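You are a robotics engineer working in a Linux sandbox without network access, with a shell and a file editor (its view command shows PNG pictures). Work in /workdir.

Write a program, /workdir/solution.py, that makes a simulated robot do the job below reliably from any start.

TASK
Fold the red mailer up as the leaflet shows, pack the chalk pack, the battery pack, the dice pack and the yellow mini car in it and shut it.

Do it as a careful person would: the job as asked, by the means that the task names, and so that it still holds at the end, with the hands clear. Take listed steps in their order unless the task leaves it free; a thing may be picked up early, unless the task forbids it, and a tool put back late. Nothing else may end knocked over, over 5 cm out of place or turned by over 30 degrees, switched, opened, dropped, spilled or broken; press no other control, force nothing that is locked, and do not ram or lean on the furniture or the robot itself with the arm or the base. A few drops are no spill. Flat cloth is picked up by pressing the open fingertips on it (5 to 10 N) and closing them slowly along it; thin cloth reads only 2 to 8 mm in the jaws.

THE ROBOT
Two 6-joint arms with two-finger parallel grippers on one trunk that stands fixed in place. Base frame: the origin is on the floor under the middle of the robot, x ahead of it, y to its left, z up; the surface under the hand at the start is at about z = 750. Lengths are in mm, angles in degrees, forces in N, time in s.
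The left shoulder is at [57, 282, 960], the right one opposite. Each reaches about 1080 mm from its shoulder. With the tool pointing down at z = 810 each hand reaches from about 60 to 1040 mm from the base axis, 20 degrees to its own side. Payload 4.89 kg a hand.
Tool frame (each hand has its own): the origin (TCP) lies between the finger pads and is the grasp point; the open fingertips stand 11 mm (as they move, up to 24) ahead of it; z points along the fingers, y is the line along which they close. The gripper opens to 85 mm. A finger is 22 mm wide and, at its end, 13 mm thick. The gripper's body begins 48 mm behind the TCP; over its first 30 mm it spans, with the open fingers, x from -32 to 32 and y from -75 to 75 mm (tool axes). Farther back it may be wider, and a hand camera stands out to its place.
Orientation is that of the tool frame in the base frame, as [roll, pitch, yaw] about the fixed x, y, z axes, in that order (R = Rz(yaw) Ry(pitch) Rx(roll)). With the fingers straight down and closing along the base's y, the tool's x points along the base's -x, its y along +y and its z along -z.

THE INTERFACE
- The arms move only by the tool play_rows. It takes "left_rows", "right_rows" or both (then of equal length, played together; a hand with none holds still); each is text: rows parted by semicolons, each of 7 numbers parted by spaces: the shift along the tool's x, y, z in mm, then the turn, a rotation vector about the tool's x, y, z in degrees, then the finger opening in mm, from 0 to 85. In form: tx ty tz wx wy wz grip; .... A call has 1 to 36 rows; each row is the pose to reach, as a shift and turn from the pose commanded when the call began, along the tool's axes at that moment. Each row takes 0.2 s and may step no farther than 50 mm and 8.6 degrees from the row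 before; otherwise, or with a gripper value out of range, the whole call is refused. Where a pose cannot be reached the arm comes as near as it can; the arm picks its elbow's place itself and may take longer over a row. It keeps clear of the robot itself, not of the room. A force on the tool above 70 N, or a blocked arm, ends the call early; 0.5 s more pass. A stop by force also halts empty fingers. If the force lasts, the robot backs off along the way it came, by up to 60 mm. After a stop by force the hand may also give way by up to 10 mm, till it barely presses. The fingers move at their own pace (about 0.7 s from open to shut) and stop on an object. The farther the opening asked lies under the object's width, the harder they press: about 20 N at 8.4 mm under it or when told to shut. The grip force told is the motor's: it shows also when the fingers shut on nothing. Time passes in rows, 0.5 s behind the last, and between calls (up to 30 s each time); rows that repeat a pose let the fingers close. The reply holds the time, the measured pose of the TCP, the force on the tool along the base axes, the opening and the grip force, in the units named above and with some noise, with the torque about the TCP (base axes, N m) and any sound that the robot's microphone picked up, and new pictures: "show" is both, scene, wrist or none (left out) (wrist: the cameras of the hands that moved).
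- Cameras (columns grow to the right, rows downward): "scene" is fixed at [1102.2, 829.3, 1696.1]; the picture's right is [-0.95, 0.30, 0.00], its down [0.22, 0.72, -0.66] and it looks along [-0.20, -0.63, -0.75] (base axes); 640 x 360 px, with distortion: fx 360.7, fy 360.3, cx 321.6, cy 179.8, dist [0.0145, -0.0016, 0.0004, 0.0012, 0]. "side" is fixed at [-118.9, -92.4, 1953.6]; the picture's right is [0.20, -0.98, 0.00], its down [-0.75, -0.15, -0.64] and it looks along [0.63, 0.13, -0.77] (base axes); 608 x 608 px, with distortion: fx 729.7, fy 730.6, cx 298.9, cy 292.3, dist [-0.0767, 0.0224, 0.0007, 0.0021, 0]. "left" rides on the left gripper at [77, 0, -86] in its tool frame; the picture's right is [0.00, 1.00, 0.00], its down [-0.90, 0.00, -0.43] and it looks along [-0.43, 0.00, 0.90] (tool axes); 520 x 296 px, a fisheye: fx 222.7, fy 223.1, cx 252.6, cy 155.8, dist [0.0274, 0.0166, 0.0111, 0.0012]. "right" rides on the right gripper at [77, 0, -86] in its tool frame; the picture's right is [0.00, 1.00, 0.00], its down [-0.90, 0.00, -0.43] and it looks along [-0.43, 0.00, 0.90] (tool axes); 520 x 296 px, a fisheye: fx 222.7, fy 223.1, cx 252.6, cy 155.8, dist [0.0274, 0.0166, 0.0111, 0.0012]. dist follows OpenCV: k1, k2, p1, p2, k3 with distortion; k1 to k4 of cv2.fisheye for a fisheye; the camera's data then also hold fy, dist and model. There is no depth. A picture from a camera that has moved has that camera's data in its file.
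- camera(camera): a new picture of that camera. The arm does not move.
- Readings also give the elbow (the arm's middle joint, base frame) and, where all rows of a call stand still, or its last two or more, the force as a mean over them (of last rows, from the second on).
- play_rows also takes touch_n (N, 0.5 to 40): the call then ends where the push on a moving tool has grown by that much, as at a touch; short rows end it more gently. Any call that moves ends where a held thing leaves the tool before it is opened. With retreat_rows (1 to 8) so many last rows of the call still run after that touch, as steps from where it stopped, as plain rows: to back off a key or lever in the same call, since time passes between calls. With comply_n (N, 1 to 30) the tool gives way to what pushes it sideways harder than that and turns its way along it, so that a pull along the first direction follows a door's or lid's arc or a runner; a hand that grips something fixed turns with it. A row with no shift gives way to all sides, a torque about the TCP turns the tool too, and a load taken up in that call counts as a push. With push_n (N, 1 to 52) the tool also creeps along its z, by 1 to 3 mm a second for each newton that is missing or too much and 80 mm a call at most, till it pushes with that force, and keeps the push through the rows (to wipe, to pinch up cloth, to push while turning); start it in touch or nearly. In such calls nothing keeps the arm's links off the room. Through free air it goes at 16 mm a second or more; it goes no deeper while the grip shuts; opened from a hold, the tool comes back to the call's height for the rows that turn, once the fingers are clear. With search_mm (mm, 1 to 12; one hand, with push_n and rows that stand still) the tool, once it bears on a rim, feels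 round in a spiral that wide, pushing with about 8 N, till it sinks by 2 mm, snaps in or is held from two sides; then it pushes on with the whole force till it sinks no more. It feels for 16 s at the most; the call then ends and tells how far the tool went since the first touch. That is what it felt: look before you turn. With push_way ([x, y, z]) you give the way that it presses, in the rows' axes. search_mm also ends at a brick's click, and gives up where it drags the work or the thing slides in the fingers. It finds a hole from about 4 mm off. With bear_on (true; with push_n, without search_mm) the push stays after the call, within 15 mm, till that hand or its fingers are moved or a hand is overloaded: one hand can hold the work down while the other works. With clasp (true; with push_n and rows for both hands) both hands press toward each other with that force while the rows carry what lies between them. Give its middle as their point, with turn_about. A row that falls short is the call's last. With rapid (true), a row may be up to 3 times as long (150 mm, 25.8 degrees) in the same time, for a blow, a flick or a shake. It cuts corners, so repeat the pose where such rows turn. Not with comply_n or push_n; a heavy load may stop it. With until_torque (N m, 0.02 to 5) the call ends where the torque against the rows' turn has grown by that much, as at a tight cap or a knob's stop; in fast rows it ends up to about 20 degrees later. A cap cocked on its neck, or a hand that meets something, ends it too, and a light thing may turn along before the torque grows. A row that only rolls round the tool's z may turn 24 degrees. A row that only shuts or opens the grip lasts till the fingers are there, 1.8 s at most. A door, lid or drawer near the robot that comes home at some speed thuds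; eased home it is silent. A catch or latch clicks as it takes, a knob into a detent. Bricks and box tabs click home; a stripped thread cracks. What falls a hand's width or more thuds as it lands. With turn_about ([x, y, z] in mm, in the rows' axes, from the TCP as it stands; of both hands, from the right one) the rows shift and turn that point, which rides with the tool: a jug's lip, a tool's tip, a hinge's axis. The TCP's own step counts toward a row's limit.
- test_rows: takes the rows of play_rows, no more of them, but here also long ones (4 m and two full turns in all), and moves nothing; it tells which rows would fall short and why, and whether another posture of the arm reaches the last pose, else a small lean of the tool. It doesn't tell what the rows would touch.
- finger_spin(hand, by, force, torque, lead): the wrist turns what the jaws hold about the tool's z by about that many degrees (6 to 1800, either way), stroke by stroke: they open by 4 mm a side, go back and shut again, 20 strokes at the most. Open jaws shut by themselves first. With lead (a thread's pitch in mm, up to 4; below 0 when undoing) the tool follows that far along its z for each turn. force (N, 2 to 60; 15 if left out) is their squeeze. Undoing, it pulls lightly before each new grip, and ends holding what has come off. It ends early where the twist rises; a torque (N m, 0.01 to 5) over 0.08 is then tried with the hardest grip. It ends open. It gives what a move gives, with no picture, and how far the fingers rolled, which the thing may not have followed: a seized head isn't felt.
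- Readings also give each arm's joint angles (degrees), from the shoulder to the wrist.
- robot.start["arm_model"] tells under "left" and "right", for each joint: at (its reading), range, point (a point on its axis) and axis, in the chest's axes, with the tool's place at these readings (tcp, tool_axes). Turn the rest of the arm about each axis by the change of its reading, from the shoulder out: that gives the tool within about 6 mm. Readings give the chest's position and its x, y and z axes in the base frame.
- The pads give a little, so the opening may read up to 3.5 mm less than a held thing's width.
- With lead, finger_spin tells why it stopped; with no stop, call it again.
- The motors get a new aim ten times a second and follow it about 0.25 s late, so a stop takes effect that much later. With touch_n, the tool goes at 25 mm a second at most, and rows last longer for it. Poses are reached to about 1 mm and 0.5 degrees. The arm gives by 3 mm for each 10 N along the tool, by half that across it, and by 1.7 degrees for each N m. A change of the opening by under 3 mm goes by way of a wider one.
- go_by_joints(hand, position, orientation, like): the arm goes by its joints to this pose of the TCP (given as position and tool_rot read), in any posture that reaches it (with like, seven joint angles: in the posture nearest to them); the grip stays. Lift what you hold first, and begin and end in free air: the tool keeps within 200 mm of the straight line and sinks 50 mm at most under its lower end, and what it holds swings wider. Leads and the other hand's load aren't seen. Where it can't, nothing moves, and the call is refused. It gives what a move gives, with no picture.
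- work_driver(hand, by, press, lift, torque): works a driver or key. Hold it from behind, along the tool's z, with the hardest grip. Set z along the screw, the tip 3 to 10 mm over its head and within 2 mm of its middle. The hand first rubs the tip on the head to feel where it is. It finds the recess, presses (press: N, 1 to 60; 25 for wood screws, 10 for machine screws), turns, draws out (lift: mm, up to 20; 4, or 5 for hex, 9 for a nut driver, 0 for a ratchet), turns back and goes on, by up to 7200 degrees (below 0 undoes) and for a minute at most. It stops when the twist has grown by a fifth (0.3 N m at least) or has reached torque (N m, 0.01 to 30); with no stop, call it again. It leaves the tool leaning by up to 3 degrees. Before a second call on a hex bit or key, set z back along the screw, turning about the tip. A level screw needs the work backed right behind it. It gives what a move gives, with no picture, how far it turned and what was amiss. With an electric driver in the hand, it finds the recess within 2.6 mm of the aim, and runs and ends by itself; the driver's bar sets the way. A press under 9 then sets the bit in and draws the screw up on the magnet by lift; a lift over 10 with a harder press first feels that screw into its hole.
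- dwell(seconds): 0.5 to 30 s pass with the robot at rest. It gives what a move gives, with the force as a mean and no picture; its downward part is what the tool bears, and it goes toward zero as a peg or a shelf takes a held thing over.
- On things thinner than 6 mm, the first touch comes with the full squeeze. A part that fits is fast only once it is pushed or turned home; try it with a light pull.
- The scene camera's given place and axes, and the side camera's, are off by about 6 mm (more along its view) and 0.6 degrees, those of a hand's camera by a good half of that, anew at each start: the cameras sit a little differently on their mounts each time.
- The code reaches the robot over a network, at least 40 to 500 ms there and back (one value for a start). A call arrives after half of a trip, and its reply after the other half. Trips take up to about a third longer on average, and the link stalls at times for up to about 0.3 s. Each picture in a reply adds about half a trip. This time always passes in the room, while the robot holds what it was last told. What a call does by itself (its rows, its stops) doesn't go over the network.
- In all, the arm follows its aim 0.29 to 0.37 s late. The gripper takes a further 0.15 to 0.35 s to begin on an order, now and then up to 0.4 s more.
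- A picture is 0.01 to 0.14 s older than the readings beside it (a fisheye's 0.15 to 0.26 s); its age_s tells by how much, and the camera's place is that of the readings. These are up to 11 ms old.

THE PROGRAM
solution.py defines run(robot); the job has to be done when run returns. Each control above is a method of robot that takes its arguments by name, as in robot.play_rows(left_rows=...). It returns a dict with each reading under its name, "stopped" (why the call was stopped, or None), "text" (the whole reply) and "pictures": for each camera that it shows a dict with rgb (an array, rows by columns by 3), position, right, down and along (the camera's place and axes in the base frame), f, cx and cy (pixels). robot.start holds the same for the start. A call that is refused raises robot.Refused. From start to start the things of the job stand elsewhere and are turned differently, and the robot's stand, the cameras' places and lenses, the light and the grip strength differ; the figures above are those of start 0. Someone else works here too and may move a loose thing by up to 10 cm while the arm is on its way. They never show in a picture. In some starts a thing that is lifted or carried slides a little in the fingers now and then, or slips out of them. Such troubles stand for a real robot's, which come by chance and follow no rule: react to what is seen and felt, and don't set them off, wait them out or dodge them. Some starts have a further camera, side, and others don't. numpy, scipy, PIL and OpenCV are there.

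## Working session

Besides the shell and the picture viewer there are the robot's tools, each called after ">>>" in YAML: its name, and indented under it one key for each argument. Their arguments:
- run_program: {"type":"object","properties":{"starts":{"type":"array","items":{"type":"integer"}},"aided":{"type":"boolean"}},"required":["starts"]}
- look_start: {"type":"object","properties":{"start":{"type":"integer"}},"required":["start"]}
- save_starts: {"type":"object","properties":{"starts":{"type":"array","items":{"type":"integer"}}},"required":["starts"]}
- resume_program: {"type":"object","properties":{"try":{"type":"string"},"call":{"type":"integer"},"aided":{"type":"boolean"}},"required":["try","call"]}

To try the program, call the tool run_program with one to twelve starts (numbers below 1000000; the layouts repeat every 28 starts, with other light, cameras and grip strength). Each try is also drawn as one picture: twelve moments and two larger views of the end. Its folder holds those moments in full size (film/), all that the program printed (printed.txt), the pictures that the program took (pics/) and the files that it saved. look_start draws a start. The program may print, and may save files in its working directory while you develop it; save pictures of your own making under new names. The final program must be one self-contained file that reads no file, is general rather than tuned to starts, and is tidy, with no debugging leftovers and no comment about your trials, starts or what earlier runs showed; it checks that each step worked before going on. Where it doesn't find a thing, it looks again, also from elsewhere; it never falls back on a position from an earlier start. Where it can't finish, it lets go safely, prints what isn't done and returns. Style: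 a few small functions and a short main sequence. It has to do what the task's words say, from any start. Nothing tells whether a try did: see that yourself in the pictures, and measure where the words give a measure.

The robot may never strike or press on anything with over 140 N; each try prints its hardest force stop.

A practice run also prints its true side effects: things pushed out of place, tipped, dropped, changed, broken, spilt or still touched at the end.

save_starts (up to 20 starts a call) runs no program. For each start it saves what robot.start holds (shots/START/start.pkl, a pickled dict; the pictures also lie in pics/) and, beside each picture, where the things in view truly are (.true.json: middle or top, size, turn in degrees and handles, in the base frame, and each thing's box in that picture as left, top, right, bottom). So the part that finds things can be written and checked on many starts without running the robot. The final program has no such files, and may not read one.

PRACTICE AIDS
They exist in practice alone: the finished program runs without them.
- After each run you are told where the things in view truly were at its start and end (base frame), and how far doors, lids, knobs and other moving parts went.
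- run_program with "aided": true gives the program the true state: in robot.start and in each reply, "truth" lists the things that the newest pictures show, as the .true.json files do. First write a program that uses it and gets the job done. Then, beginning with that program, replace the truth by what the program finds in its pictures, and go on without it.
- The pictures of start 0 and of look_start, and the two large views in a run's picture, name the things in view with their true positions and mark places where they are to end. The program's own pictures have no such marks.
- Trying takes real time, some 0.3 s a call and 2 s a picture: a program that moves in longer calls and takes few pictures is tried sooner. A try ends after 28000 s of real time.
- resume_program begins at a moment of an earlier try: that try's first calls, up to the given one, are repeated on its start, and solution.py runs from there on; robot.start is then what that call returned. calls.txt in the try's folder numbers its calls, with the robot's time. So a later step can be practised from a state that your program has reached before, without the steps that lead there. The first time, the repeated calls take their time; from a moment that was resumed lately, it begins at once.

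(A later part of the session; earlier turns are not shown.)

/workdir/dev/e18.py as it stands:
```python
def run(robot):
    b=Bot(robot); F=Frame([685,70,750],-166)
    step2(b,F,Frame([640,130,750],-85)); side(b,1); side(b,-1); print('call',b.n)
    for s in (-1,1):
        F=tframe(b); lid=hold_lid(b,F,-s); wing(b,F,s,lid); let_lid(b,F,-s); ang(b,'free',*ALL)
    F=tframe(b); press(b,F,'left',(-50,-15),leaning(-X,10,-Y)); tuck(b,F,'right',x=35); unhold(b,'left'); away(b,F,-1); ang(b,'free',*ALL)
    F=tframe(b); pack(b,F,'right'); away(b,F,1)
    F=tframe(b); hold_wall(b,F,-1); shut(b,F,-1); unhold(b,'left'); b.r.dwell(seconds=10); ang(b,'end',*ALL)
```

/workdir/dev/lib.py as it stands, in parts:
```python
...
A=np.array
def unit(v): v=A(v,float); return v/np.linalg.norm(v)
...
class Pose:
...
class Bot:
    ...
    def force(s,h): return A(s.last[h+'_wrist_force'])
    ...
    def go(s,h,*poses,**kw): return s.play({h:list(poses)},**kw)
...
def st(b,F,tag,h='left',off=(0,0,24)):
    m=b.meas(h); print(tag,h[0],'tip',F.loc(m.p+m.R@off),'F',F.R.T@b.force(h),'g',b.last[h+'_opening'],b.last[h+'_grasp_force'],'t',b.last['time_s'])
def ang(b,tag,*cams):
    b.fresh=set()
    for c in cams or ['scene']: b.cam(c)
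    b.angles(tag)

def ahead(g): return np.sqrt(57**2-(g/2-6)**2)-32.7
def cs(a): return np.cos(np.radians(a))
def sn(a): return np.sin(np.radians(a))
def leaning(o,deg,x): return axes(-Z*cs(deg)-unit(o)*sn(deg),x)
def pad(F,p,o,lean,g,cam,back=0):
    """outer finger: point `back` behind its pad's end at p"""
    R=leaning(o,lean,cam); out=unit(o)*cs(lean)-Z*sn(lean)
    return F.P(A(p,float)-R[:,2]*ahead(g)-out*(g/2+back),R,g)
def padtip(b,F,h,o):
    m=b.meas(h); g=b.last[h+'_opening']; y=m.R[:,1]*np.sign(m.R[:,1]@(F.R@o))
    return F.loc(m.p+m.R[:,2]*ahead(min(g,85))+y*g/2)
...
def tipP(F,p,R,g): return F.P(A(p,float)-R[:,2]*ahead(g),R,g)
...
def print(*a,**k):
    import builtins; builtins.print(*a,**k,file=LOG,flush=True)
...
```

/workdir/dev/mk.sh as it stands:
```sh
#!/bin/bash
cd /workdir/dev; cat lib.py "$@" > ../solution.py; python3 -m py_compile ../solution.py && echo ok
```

>>> run_program:
  starts: [19,75]
  aided: true

```text
start 19: the program ran to its end; ended at 229 s after 188 calls; force stops 0; side effects: none; picture: runs/037_start19/film.png
truly, at the start (base frame, mm): red mailer middle [685.0, 70.0, 751.0], turned -166.0 degrees; chalk pack middle [514.0, -242.0, 767.0], turned 52.0 degrees; red mailer inside top [686.0, 66.0, 753.0], turned -166.0 degrees; battery pack middle [456.0, -202.0, 767.0], turned 58.0 degrees; dice pack middle [399.0, -161.0, 768.0], turned 64.0 degrees; yellow mini car middle [571.0, -282.0, 769.0], turned 49.0 degrees; goods board middle [485.0, -222.0, 754.0], turned 55.0 degrees; red mailer right front ear middle [544.0, 123.0, 751.0], turned to -0.0 degrees (shut 90.0, open 0.0); red mailer right outer wall middle [556.0, 39.0, 751.0], turned to -0.0 degrees (shut 90.0, open 0.0); red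 mailer right wall top middle [524.0, 31.0, 751.0], turned to 0.0 degrees (shut 90.0, open 0.0); red mailer right inner wall middle [493.0, 24.0, 751.0], turned to 0.0 degrees (shut 90.0, open 0.0); red mailer right lid wing middle [615.0, -123.0, 751.0], turned to 0.0 degrees (shut 90.0, open 0.0); red mailer front wall middle [665.0, 154.0, 751.0], turned to 0.0 degrees (shut 90.0, open 0.0); red mailer right back ear middle [584.0, -41.0, 751.0], turned to 0.0 degrees (shut 90.0, open 0.0); red mailer back wall middle [706.0, -13.0, 751.0], turned to -0.0 degrees (shut 90.0, open 0.0); red mailer tuck flap middle [745.0, -174.0, 751.0], turned to -0.0 degrees (shut 90.0, open 0.0)
truly, at the end (base frame, mm): red mailer middle [699.0, -1.0, 751.0], turned -172.0 degrees; chalk pack middle [508.0, -253.0, 767.0], turned 48.0 degrees; red mailer inside top [699.0, -5.0, 753.0], turned -172.0 degrees; battery pack middle [454.0, -210.0, 767.0], turned 55.0 degrees; dice pack middle [399.0, -166.0, 768.0], turned 61.0 degrees; yellow mini car middle [563.0, -296.0, 769.0], turned 46.0 degrees; red mailer front wall middle [687.0, 84.0, 752.0], turned to 1.3 degrees (shut 90.0, open 0.0); red mailer left front ear middle [811.0, 100.0, 752.0], turned to 0.0 degrees (shut 90.0, open 0.0); red mailer left outer wall middle [830.0, 17.0, 752.0], turned to 0.0 degrees (shut 90.0, open 0.0); red mailer left wall top middle [863.0, 22.0, 752.0], turned to -0.0 degrees (shut 90.0, open 0.0); red mailer right front ear middle [563.0, 66.0, 752.0], turned to 0.0 degrees (shut 90.0, open 0.0); red mailer right outer wall middle [567.0, -19.0, 752.0], turned to 0.0 degrees (shut 90.0, open 0.0); red mailer back wall middle [710.0, -86.0, 751.0], turned to -0.0 degrees (shut 90.0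, open 0.0); red mailer right wall top middle [534.0, -23.0, 752.0], turned to -0.0 degrees (shut 90.0, open 0.0); red mailer left inner wall middle [895.0, 26.0, 752.0], turned to -0.0 degrees (shut 90.0, open 0.0); red mailer right back ear middle [586.0, -102.0, 752.0], turned to 0.1 degrees (shut 90.0, open 0.0)
truly, parts that move: red mailer right front ear turns from 90 (shut) to 0 (open) degrees: -0 at the start, -0 to -0 on the way, 0 at the end; red mailer right outer wall turns from 90 (shut) to 0 (open) degrees: -0 at the start, -0 to 0.1 on the way, 0 at the end; red mailer right wall top turns from 90 (shut) to 0 (open) degrees: 0 at the start, 0 to 0 on the way, -0 at the end; red mailer right inner wall turns from 90 (shut) to 0 (open) degrees: 0 at the start, 0 to 0 on the way, -0 at the end; red mailer right lid wing turns from 90 (shut) to 0 (open) degrees: 0 at the start, 0 to 0 on the way, 0 at the end; red mailer front wall turns from 90 (shut) to 0 (open) degrees: 0 at the start, 0 to 12.7 on the way, 1.3 at the end; red mailer right back ear turns from 90 (shut) to 0 (open) degrees: 0 at the start, 0 to 0.1 on the way, 0.1 at the end; red mailer back wall turns from 90 (shut) to 0 (open) degrees: -0 at the start, -0 to -0 on the way, -0 at the end

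start 75: the program ran to its end; ended at 283 s after 188 calls; force stops 0; side effects: none; picture: runs/037_start75/film.png
truly, at the start (base frame, mm): red mailer middle [685.0, 70.0, 751.0], turned -166.0 degrees; chalk pack middle [514.0, -242.0, 767.0], turned 52.0 degrees; red mailer inside top [686.0, 66.0, 753.0], turned -166.0 degrees; battery pack middle [456.0, -202.0, 767.0], turned 58.0 degrees; dice pack middle [399.0, -161.0, 768.0], turned 64.0 degrees; yellow mini car middle [571.0, -282.0, 769.0], turned 49.0 degrees; goods board middle [485.0, -222.0, 754.0], turned 55.0 degrees; red mailer right front ear middle [544.0, 123.0, 751.0], turned to -0.0 degrees (shut 90.0, open 0.0); red mailer right outer wall middle [556.0, 39.0, 751.0], turned to -0.0 degrees (shut 90.0, open 0.0); red mailer right wall top middle [524.0, 31.0, 751.0], turned to 0.0 degrees (shut 90.0, open 0.0); red mailer right inner wall middle [493.0, 24.0, 751.0], turned to 0.0 degrees (shut 90.0, open 0.0); red mailer front wall middle [665.0, 154.0, 751.0], turned to 0.0 degrees (shut 90.0, open 0.0); red mailer right back ear middle [584.0, -41.0, 751.0], turned to 0.0 degrees (shut 90.0, open 0.0); red mailer right lid wing middle [615.0, -123.0, 751.0], turned to 0.0 degrees (shut 90.0, open 0.0); red mailer back wall middle [706.0, -13.0, 751.0], turned to -0.0 degrees (shut 90.0, open 0.0); red mailer tuck flap middle [745.0, -174.0, 751.0], turned to -0.0 degrees (shut 90.0, open 0.0)
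truly, at the end (base frame, mm): red mailer middle [700.0, -11.0, 751.0], turned -173.0 degrees; chalk pack middle [504.0, -258.0, 767.0], turned 47.0 degrees; red mailer inside top [700.0, -15.0, 753.0], turned -173.0 degrees; battery pack middle [451.0, -214.0, 767.0], turned 53.0 degrees; dice pack middle [398.0, -168.0, 768.0], turned 59.0 degrees; yellow mini car middle [558.0, -303.0, 769.0], turned 44.0 degrees; red mailer front wall middle [690.0, 74.0, 752.0], turned to 1.1 degrees (shut 90.0, open 0.0); red mailer left front ear middle [814.0, 88.0, 752.0], turned to 0.0 degrees (shut 90.0, open 0.0); red mailer left outer wall middle [832.0, 5.0, 752.0], turned to 0.0 degrees (shut 90.0, open 0.0); red mailer left wall top middle [864.0, 9.0, 752.0], turned to -0.0 degrees (shut 90.0, open 0.0); red mailer right front ear middle [566.0, 58.0, 752.0], turned to 0.0 degrees (shut 90.0, open 0.0); red mailer right outer wall middle [568.0, -27.0, 752.0], turned to 0.1 degrees (shut 90.0, open 0.0); red mailer back wall middle [710.0, -97.0, 752.0], turned to 0.0 degrees (shut 90.0, open 0.0); red mailer right wall top middle [535.0, -31.0, 752.0], turned to -0.0 degrees (shut 90.0, open 0.0); red mailer left inner wall middle [897.0, 12.0, 752.0], turned to -0.0 degrees (shut 90.0, open 0.0); red mailer right back ear middle [586.0, -110.0, 752.0], turned to 0.2 degrees (shut 90.0, open 0.0)
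truly, parts that move: red mailer right front ear turns from 90 (shut) to 0 (open) degrees: -0 at the start, -0 to -0 on the way, 0 at the end; red mailer right outer wall turns from 90 (shut) to 0 (open) degrees: -0 at the start, -0 to 0.3 on the way, 0.1 at the end; red mailer right wall top turns from 90 (shut) to 0 (open) degrees: 0 at the start, 0 to 0 on the way, -0 at the end; red mailer right inner wall turns from 90 (shut) to 0 (open) degrees: 0 at the start, 0 to 0 on the way, -0 at the end; red mailer front wall turns from 90 (shut) to 0 (open) degrees: 0 at the start, 0 to 12.9 on the way, 1.1 at the end; red mailer right back ear turns from 90 (shut) to 0 (open) degrees: 0 at the start, 0 to 0.3 on the way, 0.2 at the end; red mailer right lid wing turns from 90 (shut) to 0 (open) degrees: 0 at the start, 0 to 0 on the way, 0 at the end; red mailer back wall turns from 90 (shut) to 0 (open) degrees: -0 at the start, -0 to 0.1 on the way, 0 at the end
```

```bash
cd /workdir/runs; for d in 037_*; do echo == $d; cat $d/log.txt; done
```

```text
== 037_start19
bear r tip [41.9 10.1  6.7] F [ 9.3  1.4 40.5] g 0.0 9.6 t 5.8
2 2.5 4: F 5.1 4.7 z -0.3 | t16.2 F 0.5 0.1 slip 11.7 | t16.2 F 0.5 0.1 slip 11.7 | t16.2 F 0.5 0.1 slip 11.7 H [-8.9 -3.5 39.2]
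4 2.5 4: F 10.4 4.2 z -0.3 | t27.9 F 12.6 -0.8 slip -0.2 | t27.9 F 12.6 -0.8 slip -0.2 | t27.9 F 12.6 -0.8 slip -0.2 H [-7.4 -4.4 39.2]
7 2.5 4: F 16.8 3.7 z 0.1 | t39.5 F 14.6 -1.4 slip -0.9 | t39.5 F 14.6 -1.4 slip -0.9 | t39.5 F 14.6 -1.4 slip -0.9 H [-5.7 -6.1 39. ]
10 2.5 4: F 21.5 4.4 z -0.2 | t51.0 F 16.8 -0.7 slip -0.5 | t51.0 F 16.8 -0.7 slip -0.6 | t51.0 F 16.8 -0.7 slip -0.6 H [ -3.9 -10.3  39.3]
6 2.5 12: F 15.2 3.1 z 0.0 | t62.8 F 12.1 -0.3 slip -0.3 | t62.8 F 12.1 -0.3 slip -0.4 | t62.8 F 12.1 -0.3 slip -0.4 H [ -3.5 -10.1  39.4]
6 -2.0 4: F 1.8 1.9 z 3.5 | t74.8 F 0.6 -0.6 slip 17.0 | t74.8 F 0.6 -0.6 slip 17.0 | t74.8 F 0.6 -0.6 slip 17.0 H [-2.  -8.7 38. ]
6 8.0 4: F 13.8 2.8 z 0.7 | t86.7 F 10.5 -1.5 slip 0.6 | t86.7 F 10.5 -1.5 slip 0.5 | t86.7 F 10.5 -1.5 slip 0.5 H [-1.9 -9.7 38.7]
H [-2.  -8.6 39.7] [645.2  39.  778.5]
H [-1.2 -7.2 38.6] [645.3  39.  778.6]
H [-1.4 -7.2 38.4] [645.3  39.1 778.6]
H [-1.4 -5.8 38.5] [645.3  39.2 778.6]
pos r tip [42.8 12.5  7. ] F [12.3  0.6 41.7] g 0.0 10.1 t 119.2
2 2.5 4: F 4.1 6.1 z -0.2 | t127.6 F -0.4 -0.2 slip 10.7 | t127.6 F -0.4 -0.2 slip 10.7 | t127.6 F -0.4 -0.2 slip 10.7 H [-1.5 -0.8  4.1]
4 2.5 4: F 2.7 3.8 z -0.1 | t139.2 F 0.5 0.7 slip 11.6 | t139.2 F 0.5 0.7 slip 11.6 | t139.2 F 0.5 0.7 slip 11.6 H [ 0.4 -0.7  0.6]
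7 2.5 4: F 0.9 2.0 z -0.2 | t151.3 F 0.5 0.4 slip 12.5 | t151.3 F 0.5 0.4 slip 12.5 | t151.3 F 0.5 0.4 slip 12.5 H [0.6 0.6 0.5]
10 2.5 4: F 4.9 6.4 z -0.2 | t164.3 F -0.6 0.6 slip 11.2 | t164.3 F -0.6 0.6 slip 11.2 | t164.3 F -0.6 0.6 slip 11.2 H [0.4 0.1 0. ]
6 2.5 12: F 6.1 10.8 z -0.2 | t176.4 F 0.3 -0.5 slip 7.3 | t176.4 F 0.3 -0.5 slip 7.3 | t176.4 F 0.3 -0.5 slip 7.3 H [0.4 0.2 0.2]
6 -2.0 4: F 2.0 2.6 z 2.6 | t188.5 F 1.4 -13.0 slip 11.5 | t188.5 F 1.4 -13.0 slip 11.5 | t188.5 F 1.4 -13.0 slip 11.5 H [-3.8 -2.4 13.1]
6 8.0 4: F 4.2 4.5 z 0.6 | t200.3 F 0.3 -0.2 slip 11.0 | t200.3 F 0.3 -0.2 slip 11.0 | t200.3 F 0.3 -0.2 slip 11.0 H [-0.7  0.1  0.4]
H [ 1.  -0.5 -0.2] [644.5  34.6 779.3]
H [ 0.1 -0.3 -0.5] [644.5  34.6 779.3]
H [0.2 0.9 0.6] [644.5  34.6 779.3]
H [-0.2  0.1 -0.2] [644.5  34.6 779.3]
== 037_start75
bear r tip [37.7 11.1  6.8] F [ 7.3  3.4 39.5] g 0.1 26.1 t 6.8
2 2.5 4: F 6.4 3.1 z -0.0 | t19.1 F 6.2 -2.4 slip -0.0 | t19.1 F 6.2 -2.4 slip -0.0 | t19.1 F 6.2 -2.4 slip -0.0 H [-6.2 -5.4 38.8]
4 2.5 4: F 9.6 4.3 z -0.1 | t34.2 F 9.4 -2.1 slip -0.5 | t34.2 F 9.4 -2.1 slip -0.6 | t34.2 F 9.4 -2.1 slip -0.6 H [-4.7 -3.4 39.3]
7 2.5 4: F 16.4 3.6 z -0.2 | t49.1 F 15.1 -0.6 slip -0.6 | t49.1 F 15.1 -0.6 slip -0.6 | t49.1 F 15.1 -0.6 slip -0.6 H [-4.8 -7.7 39.6]
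10 2.5 4: F 19.8 3.4 z -0.2 | t63.7 F 17.1 0.5 slip -0.2 | t63.7 F 17.1 0.5 slip -0.3 | t63.7 F 17.1 0.5 slip -0.3 H [-3.8 -9.2 40. ]
6 2.5 12: F 16.9 3.4 z 0.1 | t78.9 F 12.2 -1.7 slip -0.6 | t78.9 F 12.2 -1.7 slip -0.7 | t78.9 F 12.2 -1.7 slip -0.7 H [ -1.5 -10.3  39.3]
6 -2.0 4: F 1.1 1.8 z 3.4 | t94.4 F 0.2 -0.2 slip 16.1 | t94.4 F 0.2 -0.2 slip 16.1 | t94.4 F 0.2 -0.2 slip 16.1 H [-1.9 -7.9 39.4]
6 8.0 4: F 14.1 2.2 z 0.9 | t109.8 F 11.0 -1.2 slip 0.4 | t109.8 F 11.0 -1.2 slip 0.0 | t109.8 F 11.0 -1.2 slip 0.0 H [-1.3 -8.9 38.4]
H [-0.8 -8.3 38.5] [649.2  38.9 778.4]
H [ 0.4 -7.3 38.3] [649.2  39.1 778.4]
H [-1.  -7.1 38.1] [649.2  39.3 778.4]
H [ 0.  -6.6 39.4] [649.1  39.4 778.5]
pos r tip [41.5 12.4  6.9] F [ 8.6  4.  42.3] g 0.1 26.4 t 146.4
2 2.5 4: F 1.6 4.9 z -0.1 | t156.8 F -0.3 -0.2 slip 10.4 | t156.8 F -0.3 -0.2 slip 10.4 | t156.8 F -0.3 -0.2 slip 10.4 H [-0.9  0.4  3.9]
4 2.5 4: F 3.3 6.2 z -0.2 | t172.7 F 0.7 0.6 slip 11.5 | t172.7 F 0.7 0.6 slip 11.5 | t172.7 F 0.7 0.6 slip 11.5 H [0.4 0.1 0.9]
7 2.5 4: F 2.2 4.1 z -0.0 | t188.1 F 0.9 -0.3 slip 12.5 | t188.1 F 0.9 -0.3 slip 12.5 | t188.1 F 0.9 -0.3 slip 12.5 H [0.4 0.9 0.5]
10 2.5 4: F 4.3 5.5 z -0.2 | t203.6 F 0.3 0.4 slip 10.9 | t203.6 F 0.3 0.4 slip 10.9 | t203.6 F 0.3 0.4 slip 10.9 H [ 0.7 -0.6  0.3]
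6 2.5 12: F 6.6 10.5 z -0.2 | t219.1 F 1.1 0.3 slip 6.9 | t219.1 F 1.1 0.3 slip 6.9 | t219.1 F 1.1 0.3 slip 6.9 H [-0.1  0.1  0.5]
6 -2.0 4: F 2.9 3.7 z 2.7 | t234.7 F 1.7 -13.2 slip 10.2 | t234.7 F 1.7 -13.2 slip 10.2 | t234.7 F 1.7 -13.2 slip 10.2 H [-3.4 -2.4 13.4]
6 8.0 4: F 3.0 1.9 z 0.4 | t250.4 F 0.2 0.3 slip 12.2 | t250.4 F 0.2 0.3 slip 12.2 | t250.4 F 0.2 0.3 slip 12.2 H [0.9 0.1 0.2]
H [-0.4  0.6  0.1] [645.2  35.4 779.1]
H [ 0.1 -0.3 -0.1] [645.2  35.4 779.1]
H [-0.8  0.5  0.6] [645.2  35.4 779.1]
H [ 1.  -0.2  1.1] [645.2  35.4 779.1]
```

```bash
cd /workdir/dev
cat >> lib.py <<'E'

TR=open('trace.txt','w'); _abs=Bot.absorb
def _absorb(s,rep):
    if 'time_s' in rep and 'left_wrist_force' in rep:
        TR.write('%.1f L %s %s R %s %s %s\n'%(rep['time_s'],A(rep['left_position']),A(rep['left_wrist_force']),A(rep['right_position']),A(rep['right_wrist_force']),rep.get('stopped') or '')); TR.flush()
    return _abs(s,rep)
Bot.absorb=_absorb
def hold(b,F,h,x,y,az,lean,g=0):
    o=A([cs(az),sn(az),0]); R=leaning(o,lean,o); p=A([x,y,3+11*sn(lean)])
    b.go(h,tipP(F,p+Z*130,R,g),tipP(F,p+Z*5,R,g))
    b.go(h,b.cmd[h],hold=7,push_n=40,bear_on=True,way=-Z); st(b,F,'hold',h,(0,0,ahead(g)))
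def pry(b,F,h,edge,o,r,cam,top,grow=0):
    edge=A(edge,float); o=unit(o); ow=F.R@o; top=36; r={58.5:58.5,157:97,122:57}[r]
    P=lambda p: pad(F,p,o,2.5,85,cam)
    b.go(h,P(edge+8*o+Z*70),P(edge+8*o+Z*15))
    for k in range(4):
        b.go(h,P(edge+8*o+Z*12),P(edge+7*o+Z*4.5))
        b.go(h,b.cmd[h],hold=5,push_n=4,way=-Z); c=b.cmd[h]
        b.go(h,*[Pose(c.p-ow*k,c.R) for k in range(2,24,2)],touch_n=7); c=b.cmd[h]; e=padtip(b,F,h,o)
        at=lambda a,d: Pose(c.p+Z*(2+r*sn(a))-ow*(d+r*(1-cs(a))),c.R)
        comp=6; s=''
        for i in range(3):
            b.go(h,Pose(c.p-ow*comp,c.R),hold=1); f=b.force(h)@ow; s+=' %.1f'%f
            if f>13: break
            comp+=np.clip((15.5-f)/2.2,1,4)
        b.go(h,*[at(a,comp) for a in np.linspace(200/r,top,7)]); f=b.force(h)@ow
        print('edge %.1f z %.1f comp %.1f'%((e-edge)@o,e[2],comp),s,'lift %.1f %.1f'%(f,b.force(h)[2])); ang(b,'lifted')
        b.go(h,*[at(a,comp*a/top) for a in np.arange(top,top*.4,-8)],at(top*.4,-15),at(top*.4,-25),P(edge+15*o+Z*(r*sn(top*.5)+25)))
        if f>1.2: break
    ang(b,'nipped')
E
sed -i 's/Frame(\[640,130,750\],-85)/Frame([655,95,750],-92)/' e18.py; ./mk.sh s6.py e18.py
cat > show.sh <<'E'
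#!/bin/bash
cd /workdir/runs; for d in $1_*; do echo == $d; grep -E "^(edge|lifted|nipped)" $d/log.txt | sed -E 's/ [a-z]+=-?0\b//g' ; sed -n '/^call/,$p' $d/log.txt | sed -E 's/ (lbe|lfe|liw|low|lwt|rbe|rfe|riw|row|rwt)=-?[0-9]+//g'; done
E
chmod +x show.sh
```

```text
ok
```

>>> run_program:
  starts: [19,47]
  aided: true

```text
start 19: the program crashed; ended at 365 s after 195 calls; force stops 0; side effects: none; picture: runs/038_start19/film.png
truly, at the start (base frame, mm): red mailer middle [685.0, 70.0, 751.0], turned -166.0 degrees; chalk pack middle [514.0, -242.0, 767.0], turned 52.0 degrees; red mailer inside top [686.0, 66.0, 753.0], turned -166.0 degrees; battery pack middle [456.0, -202.0, 767.0], turned 58.0 degrees; dice pack middle [399.0, -161.0, 768.0], turned 64.0 degrees; yellow mini car middle [571.0, -282.0, 769.0], turned 49.0 degrees; goods board middle [485.0, -222.0, 754.0], turned 55.0 degrees; red mailer right front ear middle [544.0, 123.0, 751.0], turned to -0.0 degrees (shut 90.0, open 0.0); red mailer right outer wall middle [556.0, 39.0, 751.0], turned to -0.0 degrees (shut 90.0, open 0.0); red mailer right wall top middle [524.0, 31.0, 751.0], turned to 0.0 degrees (shut 90.0, open 0.0); red mailer right inner wall middle [493.0, 24.0, 751.0], turned to 0.0 degrees (shut 90.0, open 0.0); red mailer right lid wing middle [615.0, -123.0, 751.0], turned to 0.0 degrees (shut 90.0, open 0.0); red mailer front wall middle [665.0, 154.0, 751.0], turned to 0.0 degrees (shut 90.0, open 0.0); red mailer right back ear middle [584.0, -41.0, 751.0], turned to 0.0 degrees (shut 90.0, open 0.0); red mailer back wall middle [706.0, -13.0, 751.0], turned to -0.0 degrees (shut 90.0, open 0.0); red mailer tuck flap middle [745.0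, -174.0, 751.0], turned to -0.0 degrees (shut 90.0, open 0.0)
truly, at the end (base frame, mm): red mailer middle [635.0, 64.0, 751.0], turned -88.0 degrees; chalk pack middle [514.0, -242.0, 767.0], turned 52.0 degrees; battery pack middle [456.0, -202.0, 767.0], turned 58.0 degrees; dice pack middle [399.0, -161.0, 768.0], turned 64.0 degrees; yellow mini car middle [571.0, -282.0, 769.0], turned 49.0 degrees; red mailer tuck flap middle [743.0, 66.0, 938.0], turned to -0.6 degrees (shut 90.0, open 0.0); red mailer lid middle [714.0, 66.0, 862.0], turned to -16.7 degrees (shut 90.0, open 0.0); red mailer right lid wing middle [717.0, -48.0, 863.0], turned to 1.1 degrees (shut 90.0, open 0.0); red mailer left lid wing middle [711.0, 179.0, 863.0], turned to 1.5 degrees (shut 90.0, open 0.0); red mailer right wall top middle [637.0, -37.0, 811.0], turned to 88.4 degrees (shut 90.0, open 0.0); red mailer back wall middle [693.0, 65.0, 781.0], turned to 86.3 degrees (shut 90.0, open 0.0); red mailer right outer wall middle [638.0, -40.0, 781.0], turned to 89.5 degrees (shut 90.0, open 0.0); red mailer left wall top middle [632.0, 164.0, 812.0], turned to 69.7 degrees (shut 90.0, open 0.0); red mailer right inner wall middle [637.0, -33.0, 782.0], turned to 90.9 degrees (shut 90.0, open 0.0); red mailer left back ear middle [713.0, 176.0, 778.0], turned to -65.8 degrees (shut 90.0, open 0.0); red mailer right front ear middle [603.0, -37.0, 782.0], turned to 89.4 degrees (shut 90.0, open 0.0)
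truly, parts that move: red mailer right front ear turns from 90 (shut) to 0 (open) degrees: -0 at the start, -58.1 to 151.3 on the way, 89.4 at the end; red mailer right outer wall turns from 90 (shut) to 0 (open) degrees: -0 at the start, -0 to 90.4 on the way, 89.5 at the end; red mailer right wall top turns from 90 (shut) to 0 (open) degrees: 0 at the start, -0.1 to 98.1 on the way, 88.4 at the end; red mailer right inner wall turns from 90 (shut) to 0 (open) degrees: 0 at the start, -0.1 to 109.1 on the way, 90.9 at the end; red mailer right lid wing turns from 90 (shut) to 0 (open) degrees: 0 at the start, 0 to 11.3 on the way, 1.1 at the end; red mailer front wall turns from 90 (shut) to 0 (open) degrees: 0 at the start, 0 to 154.7 on the way, 85.1 at the end; red mailer right back ear turns from 90 (shut) to 0 (open) degrees: 0 at the start, -73.1 to 145.8 on the way, 89.5 at the end; red mailer back wall turns from 90 (shut) to 0 (open) degrees: -0 at the start, -0 to 159.3 on the way, 86.3 at the end
Traceback (most recent call last):
  File "solution.py", line 440, in run
    F=tframe(b); lid=hold_lid(b,F,-s); wing(b,F,s,lid); let_lid(b,F,-s); ang(b,'free',*ALL)
                                       ~~~~^^^^^^^^^^^
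  File "solution.py", line 384, in wing
    b.go(h,P(120,-25,36,120),P(70,-28),P(34,-26))
    ~~~~^^^^^^^^^^^^^^^^^^^^^^^^^^^^^^^^^^^^^^^^^
  File "solution.py", line 68, in go
    def go(s,h,*poses,**kw): return s.play({h:list(poses)},**kw)
                                    ~~~~~~^^^^^^^^^^^^^^^^^^^^^^
  File "solution.py", line 63, in play
    if 'touch_n' not in kw: raise RuntimeError(rep['stopped'])
                            ^^^^^^^^^^^^^^^^^^^^^^^^^^^^^^^^^^
RuntimeError: stopped in row 8 (right hand): the arm was blocked; the commanded pose is now the measured one

start 47: the program crashed; ended at 411 s after 192 calls; force stops 0; side effects: none; picture: runs/038_start47/film.png
truly, at the start (base frame, mm): red mailer middle [685.0, 70.0, 751.0], turned -166.0 degrees; chalk pack middle [514.0, -242.0, 767.0], turned 52.0 degrees; red mailer inside top [686.0, 66.0, 753.0], turned -166.0 degrees; battery pack middle [456.0, -202.0, 767.0], turned 58.0 degrees; dice pack middle [399.0, -162.0, 768.0], turned 64.0 degrees; yellow mini car middle [571.0, -282.0, 769.0], turned 49.0 degrees; red mailer right front ear middle [544.0, 123.0, 751.0], turned to -0.0 degrees (shut 90.0, open 0.0); red mailer right outer wall middle [556.0, 39.0, 751.0], turned to -0.0 degrees (shut 90.0, open 0.0); red mailer right wall top middle [524.0, 31.0, 751.0], turned to 0.0 degrees (shut 90.0, open 0.0); red mailer right inner wall middle [493.0, 23.0, 751.0], turned to 0.0 degrees (shut 90.0, open 0.0); red mailer front wall middle [665.0, 154.0, 751.0], turned to 0.0 degrees (shut 90.0, open 0.0); goods board middle [485.0, -222.0, 754.0], turned 55.0 degrees; red mailer tuck flap middle [745.0, -174.0, 751.0], turned to -0.0 degrees (shut 90.0, open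 0.0); red mailer right back ear middle [584.0, -42.0, 751.0], turned to 0.0 degrees (shut 90.0, open 0.0); red mailer right lid wing middle [615.0, -123.0, 751.0], turned to 0.0 degrees (shut 90.0, open 0.0); red mailer back wall middle [706.0, -14.0, 751.0], turned to -0.0 degrees (shut 90.0, open 0.0)
truly, at the end (base frame, mm): red mailer middle [635.0, 64.0, 751.0], turned -87.0 degrees; chalk pack middle [514.0, -242.0, 767.0], turned 52.0 degrees; battery pack middle [456.0, -202.0, 767.0], turned 58.0 degrees; dice pack middle [399.0, -162.0, 768.0], turned 64.0 degrees; yellow mini car middle [571.0, -282.0, 769.0], turned 49.0 degrees; red mailer tuck flap middle [740.0, 70.0, 938.0], turned to -0.8 degrees (shut 90.0, open 0.0); red mailer lid middle [713.0, 68.0, 862.0], turned to -16.3 degrees (shut 90.0, open 0.0); red mailer right lid wing middle [718.0, -45.0, 863.0], turned to 1.1 degrees (shut 90.0, open 0.0); red mailer left lid wing middle [706.0, 182.0, 863.0], turned to 1.5 degrees (shut 90.0, open 0.0); red mailer right wall top middle [640.0, -36.0, 811.0], turned to 86.2 degrees (shut 90.0, open 0.0); red mailer back wall middle [693.0, 67.0, 781.0], turned to 86.8 degrees (shut 90.0, open 0.0); red mailer right outer wall middle [640.0, -39.0, 781.0], turned to 89.5 degrees (shut 90.0, open 0.0); red mailer right inner wall middle [640.0, -32.0, 782.0], turned to 93.1 degrees (shut 90.0, open 0.0); red mailer left wall top middle [629.0, 165.0, 811.0], turned to 86.3 degrees (shut 90.0, open 0.0); red mailer right front ear middle [605.0, -37.0, 782.0], turned to 89.4 degrees (shut 90.0, open 0.0); red mailer left inner wall middle [630.0, 161.0, 782.0], turned to 93.0 degrees (shut 90.0, open 0.0)
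truly, parts that move: red mailer right front ear turns from 90 (shut) to 0 (open) degrees: -0 at the start, -68 to 156.1 on the way, 89.4 at the end; red mailer right outer wall turns from 90 (shut) to 0 (open) degrees: -0 at the start, -0.1 to 90.4 on the way, 89.5 at the end; red mailer right wall top turns from 90 (shut) to 0 (open) degrees: 0 at the start, 0 to 98.2 on the way, 86.2 at the end; red mailer right inner wall turns from 90 (shut) to 0 (open) degrees: 0 at the start, 0 to 108.7 on the way, 93.1 at the end; red mailer front wall turns from 90 (shut) to 0 (open) degrees: 0 at the start, 0 to 157.7 on the way, 84.2 at the end; red mailer tuck flap turns from 90 (shut) to 0 (open) degrees: -0 at the start, -1 to -0 on the way, -0.8 at the end; red mailer right back ear turns from 90 (shut) to 0 (open) degrees: 0 at the start, -72.1 to 147.9 on the way, 89.5 at the end; red mailer right lid wing turns from 90 (shut) to 0 (open) degrees: 0 at the start, 0 to 10.1 on the way, 1.1 at the end
Traceback (most recent call last):
  File "solution.py", line 440, in run
    F=tframe(b); lid=hold_lid(b,F,-s); wing(b,F,s,lid); let_lid(b,F,-s); ang(b,'free',*ALL)
                                       ~~~~^^^^^^^^^^^
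  File "solution.py", line 384, in wing
    b.go(h,P(120,-25,36,120),P(70,-28),P(34,-26))
    ~~~~^^^^^^^^^^^^^^^^^^^^^^^^^^^^^^^^^^^^^^^^^
  File "solution.py", line 68, in go
    def go(s,h,*poses,**kw): return s.play({h:list(poses)},**kw)
                                    ~~~~~~^^^^^^^^^^^^^^^^^^^^^^
  File "solution.py", line 63, in play
    if 'touch_n' not in kw: raise RuntimeError(rep['stopped'])
                            ^^^^^^^^^^^^^^^^^^^^^^^^^^^^^^^^^^
RuntimeError: stopped in row 8 (right hand): the arm was blocked (forearm on something outside); the commanded pose is now the measured one
```

```bash
/workdir/dev/show.sh 038
```

```text
== 038_start19
edge 2.4 z -0.4 comp 10.0  6.3 14.2 lift 9.4 1.3
lifted fw=35 687.0 70.0 751.0 -167.0 0
nipped fw=13 687.0 70.0 751.0 -167.0 0
edge 1.9 z -0.0 comp 6.0  14.0 lift 10.3 4.1
lifted bw=2 fw=45 l=31 rlw=11 685.0 68.0 751.0 -167.0 0
nipped fw=45 l=10 rlw=1 686.0 68.0 751.0 -167.0 0
edge 4.4 z 0.3 comp 10.0  3.9 13.5 lift 8.6 4.0
lifted bw=87 fw=86 lbe=-41 lfe=-31 rbe=85 rfe=88 riw=24 rwt=14 654.0 97.0 751.0 -91.0 0
nipped bw=87 fw=86 lbe=-41 lfe=-31 rbe=85 rfe=88 riw=8 rwt=1 654.0 97.0 751.0 -91.0 0
edge 2.1 z -4.1 comp 7.2  12.8 15.1 lift 7.6 4.6
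lifted fw=85 lfe=94 liw=30 lwt=14 rbe=90 rfe=89 riw=91 row=90 rwt=88 656.0 98.0 751.0 -92.0 0
nipped bw=86 fw=85 liw=11 lwt=1 rbe=90 rfe=89 riw=91 row=90 rwt=88 657.0 98.0 751.0 -92.0 0
call 109
   | right hand out of reach, approached as far as the arm can: row 6 (row 6: joint 3 at its end (1 is at the shoulder); short by 6.0 mm and 1.0 degrees)
pinch r tip [ 59.1  83.5 232.4] F [0.4 0.7 0.5] g 0.0 14.5 t 323.1
upright r tip [ 59.   50.6 236.9] F [ 1.8 -0.   0.1] g 0.0 14.9 t 324.8
hold r tip [ 58.3  52.  207.9] F [0.4 0.  0.5] g 0.0 14.3 t 326.9
held llw=-0 l=-17 rlw=1 tf=-1 656.0 98.0 751.0 -92.0 0
w1 l tip [-116.3   56.2  111.5] F [ 1.1  0.4 -0.5] g 36.0 0.1 t 334.2
w1 llw=1 l=-17 rlw=1 tf=-1 645.0 73.0 751.0 -92.0 0
w2 l tip [-62.3  52.2 111.1] F [-0.5 -0.1  0.3] g 36.0 0.0 t 336.8
w2 bw=86 llw=2 l=-17 rlw=1 tf=-1 638.0 64.0 751.0 -90.0 0
w3 l tip [-63.4  54.9 111.2] F [-0.2  0.1  0.6] g 18.7 0.1 t 338.6
w3 bw=86 llw=2 l=-17 rlw=1 tf=-1 636.0 64.0 751.0 -89.0 0
w4 bw=86 llw=2 l=-17 rlw=1 tf=-1 635.0 64.0 751.0 -88.0 0
free llw=2 l=-17 rlw=1 tf=-1 635.0 64.0 751.0 -88.0 0
   | left hand out of reach, approached as far as the arm can: row 7 (row 7: joint 3 at its end (1 is at the shoulder); short by 19.0 mm and 4.0 degrees)
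pinch l tip [ -8.  129.9 249.2] F [ 1.1  0.5 -0.4] g 0.0 16.7 t 358.7
upright l tip [ -7.2 101.  257.2] F [-0.5 -0.1 -0.6] g 0.0 16.1 t 360.4
hold l tip [ -5.5 100.1 227.6] F [-0.2  0.6  0.4] g 0.0 16.4 t 362.6
held bw=86 llw=2 l=-17 rlw=1 tf=-1 635.0 64.0 751.0 -88.0 0
== 038_start47
edge 0.1 z -0.1 comp 6.0  14.8 lift 9.5 1.5
lifted fw=36 687.0 69.0 751.0 -167.0 0
nipped fw=15 687.0 69.0 751.0 -167.0 0
edge 2.0 z 0.2 comp 6.0  14.2 lift 10.3 4.0
lifted bw=3 fw=47 l=30 rlw=10 686.0 68.0 751.0 -167.0 0
nipped fw=47 l=10 rlw=1 686.0 68.0 751.0 -167.0 0
edge 0.4 z -0.1 comp 6.0  15.9 lift 11.0 7.3
lifted bw=87 fw=87 lbe=-41 lfe=-38 rbe=86 rfe=92 riw=25 rwt=13 656.0 96.0 751.0 -92.0 0
nipped bw=87 fw=87 lbe=-41 lfe=-38 rbe=86 rfe=92 riw=9 row=1 656.0 96.0 751.0 -92.0 0
edge 1.0 z -3.1 comp 6.0  16.0 lift 12.4 7.6
lifted fw=84 lbe=89 liw=28 lwt=13 rbe=90 rfe=89 riw=93 row=90 rwt=86 654.0 97.0 751.0 -90.0 0
nipped bw=87 fw=84 liw=11 lwt=1 rbe=90 rfe=89 riw=93 row=90 rwt=86 654.0 97.0 751.0 -90.0 0
call 106
   | right hand out of reach, approached as far as the arm can: row 6 (row 6: joint 3 at its end (1 is at the shoulder); short by 5.0 mm and 0.0 degrees)
pinch r tip [ 56.4  82.  233. ] F [ 0.1 -1.3  0.5] g 0.1 19.4 t 363.3
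upright r tip [ 56.7  51.  236.5] F [ 0.4 -0.5 -0.1] g 0.1 19.9 t 365.4
hold r tip [ 54.8  52.9 207. ] F [-0.9  0.5  0.5] g 0.1 19.5 t 367.7
held llw=-0 l=-17 rlw=1 tf=-1 654.0 96.0 751.0 -90.0 0
w1 l tip [-116.6   55.7  111.6] F [-0.5  0.2 -0.5] g 36.4 0.0 t 376.0
w1 llw=1 l=-17 rlw=1 tf=-1 644.0 72.0 751.0 -90.0 0
w2 l tip [-62.6  51.3 111.5] F [-0.2  0.1 -0.5] g 36.4 0.5 t 379.3
w2 bw=87 llw=2 l=-16 rlw=1 tf=-1 638.0 65.0 751.0 -88.0 0
w3 l tip [-63.7  53.9 111.5] F [-0.5 -0.4 -0.5] g 19.0 0.0 t 381.9
w3 bw=87 llw=2 l=-16 rlw=1 tf=-1 635.0 64.0 751.0 -87.0 0
w4 bw=87 llw=2 l=-16 rlw=1 tf=-1 635.0 64.0 751.0 -87.0 0
free llw=2 l=-16 rlw=1 tf=-1 635.0 64.0 751.0 -87.0 0
   | left hand out of reach, approached as far as the arm can: row 7 (row 7: joint 3 at its end (1 is at the shoulder); short by 12.0 mm and 2.0 degrees)
pinch l tip [ -1.6 126.6 254.6] F [-0.5  0.2  0.5] g 0.0 17.7 t 403.6
upright l tip [ -0.9  98.3 259.3] F [ 0.5  0.7 -0.1] g 0.0 17.5 t 405.5
hold l tip [  0.3  96.7 230.6] F [0.3 0.7 0.2] g 0.0 17.3 t 407.9
held bw=87 llw=2 l=-16 rlw=1 tf=-1 635.0 64.0 751.0 -87.0 0
```

```bash
cd /workdir
python3 - <<'E'
import pickle,numpy as np,cv2
T=[]
for s in (0,3,8,13,18,26,2,12,14):
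    d=pickle.load(open(f'shots/{s}/start.pkl','rb')); o=d['pictures']['scene']['rgb'].copy(); cv2.putText(o,str(s),(3,15),0,.5,(255,255,0)); T.append(o)
cv2.imwrite('pics/s.png',np.vstack([np.hstack(T[i*3:i*3+3]) for i in range(3)])[...,::-1])
E
```

```text
(no output)
```

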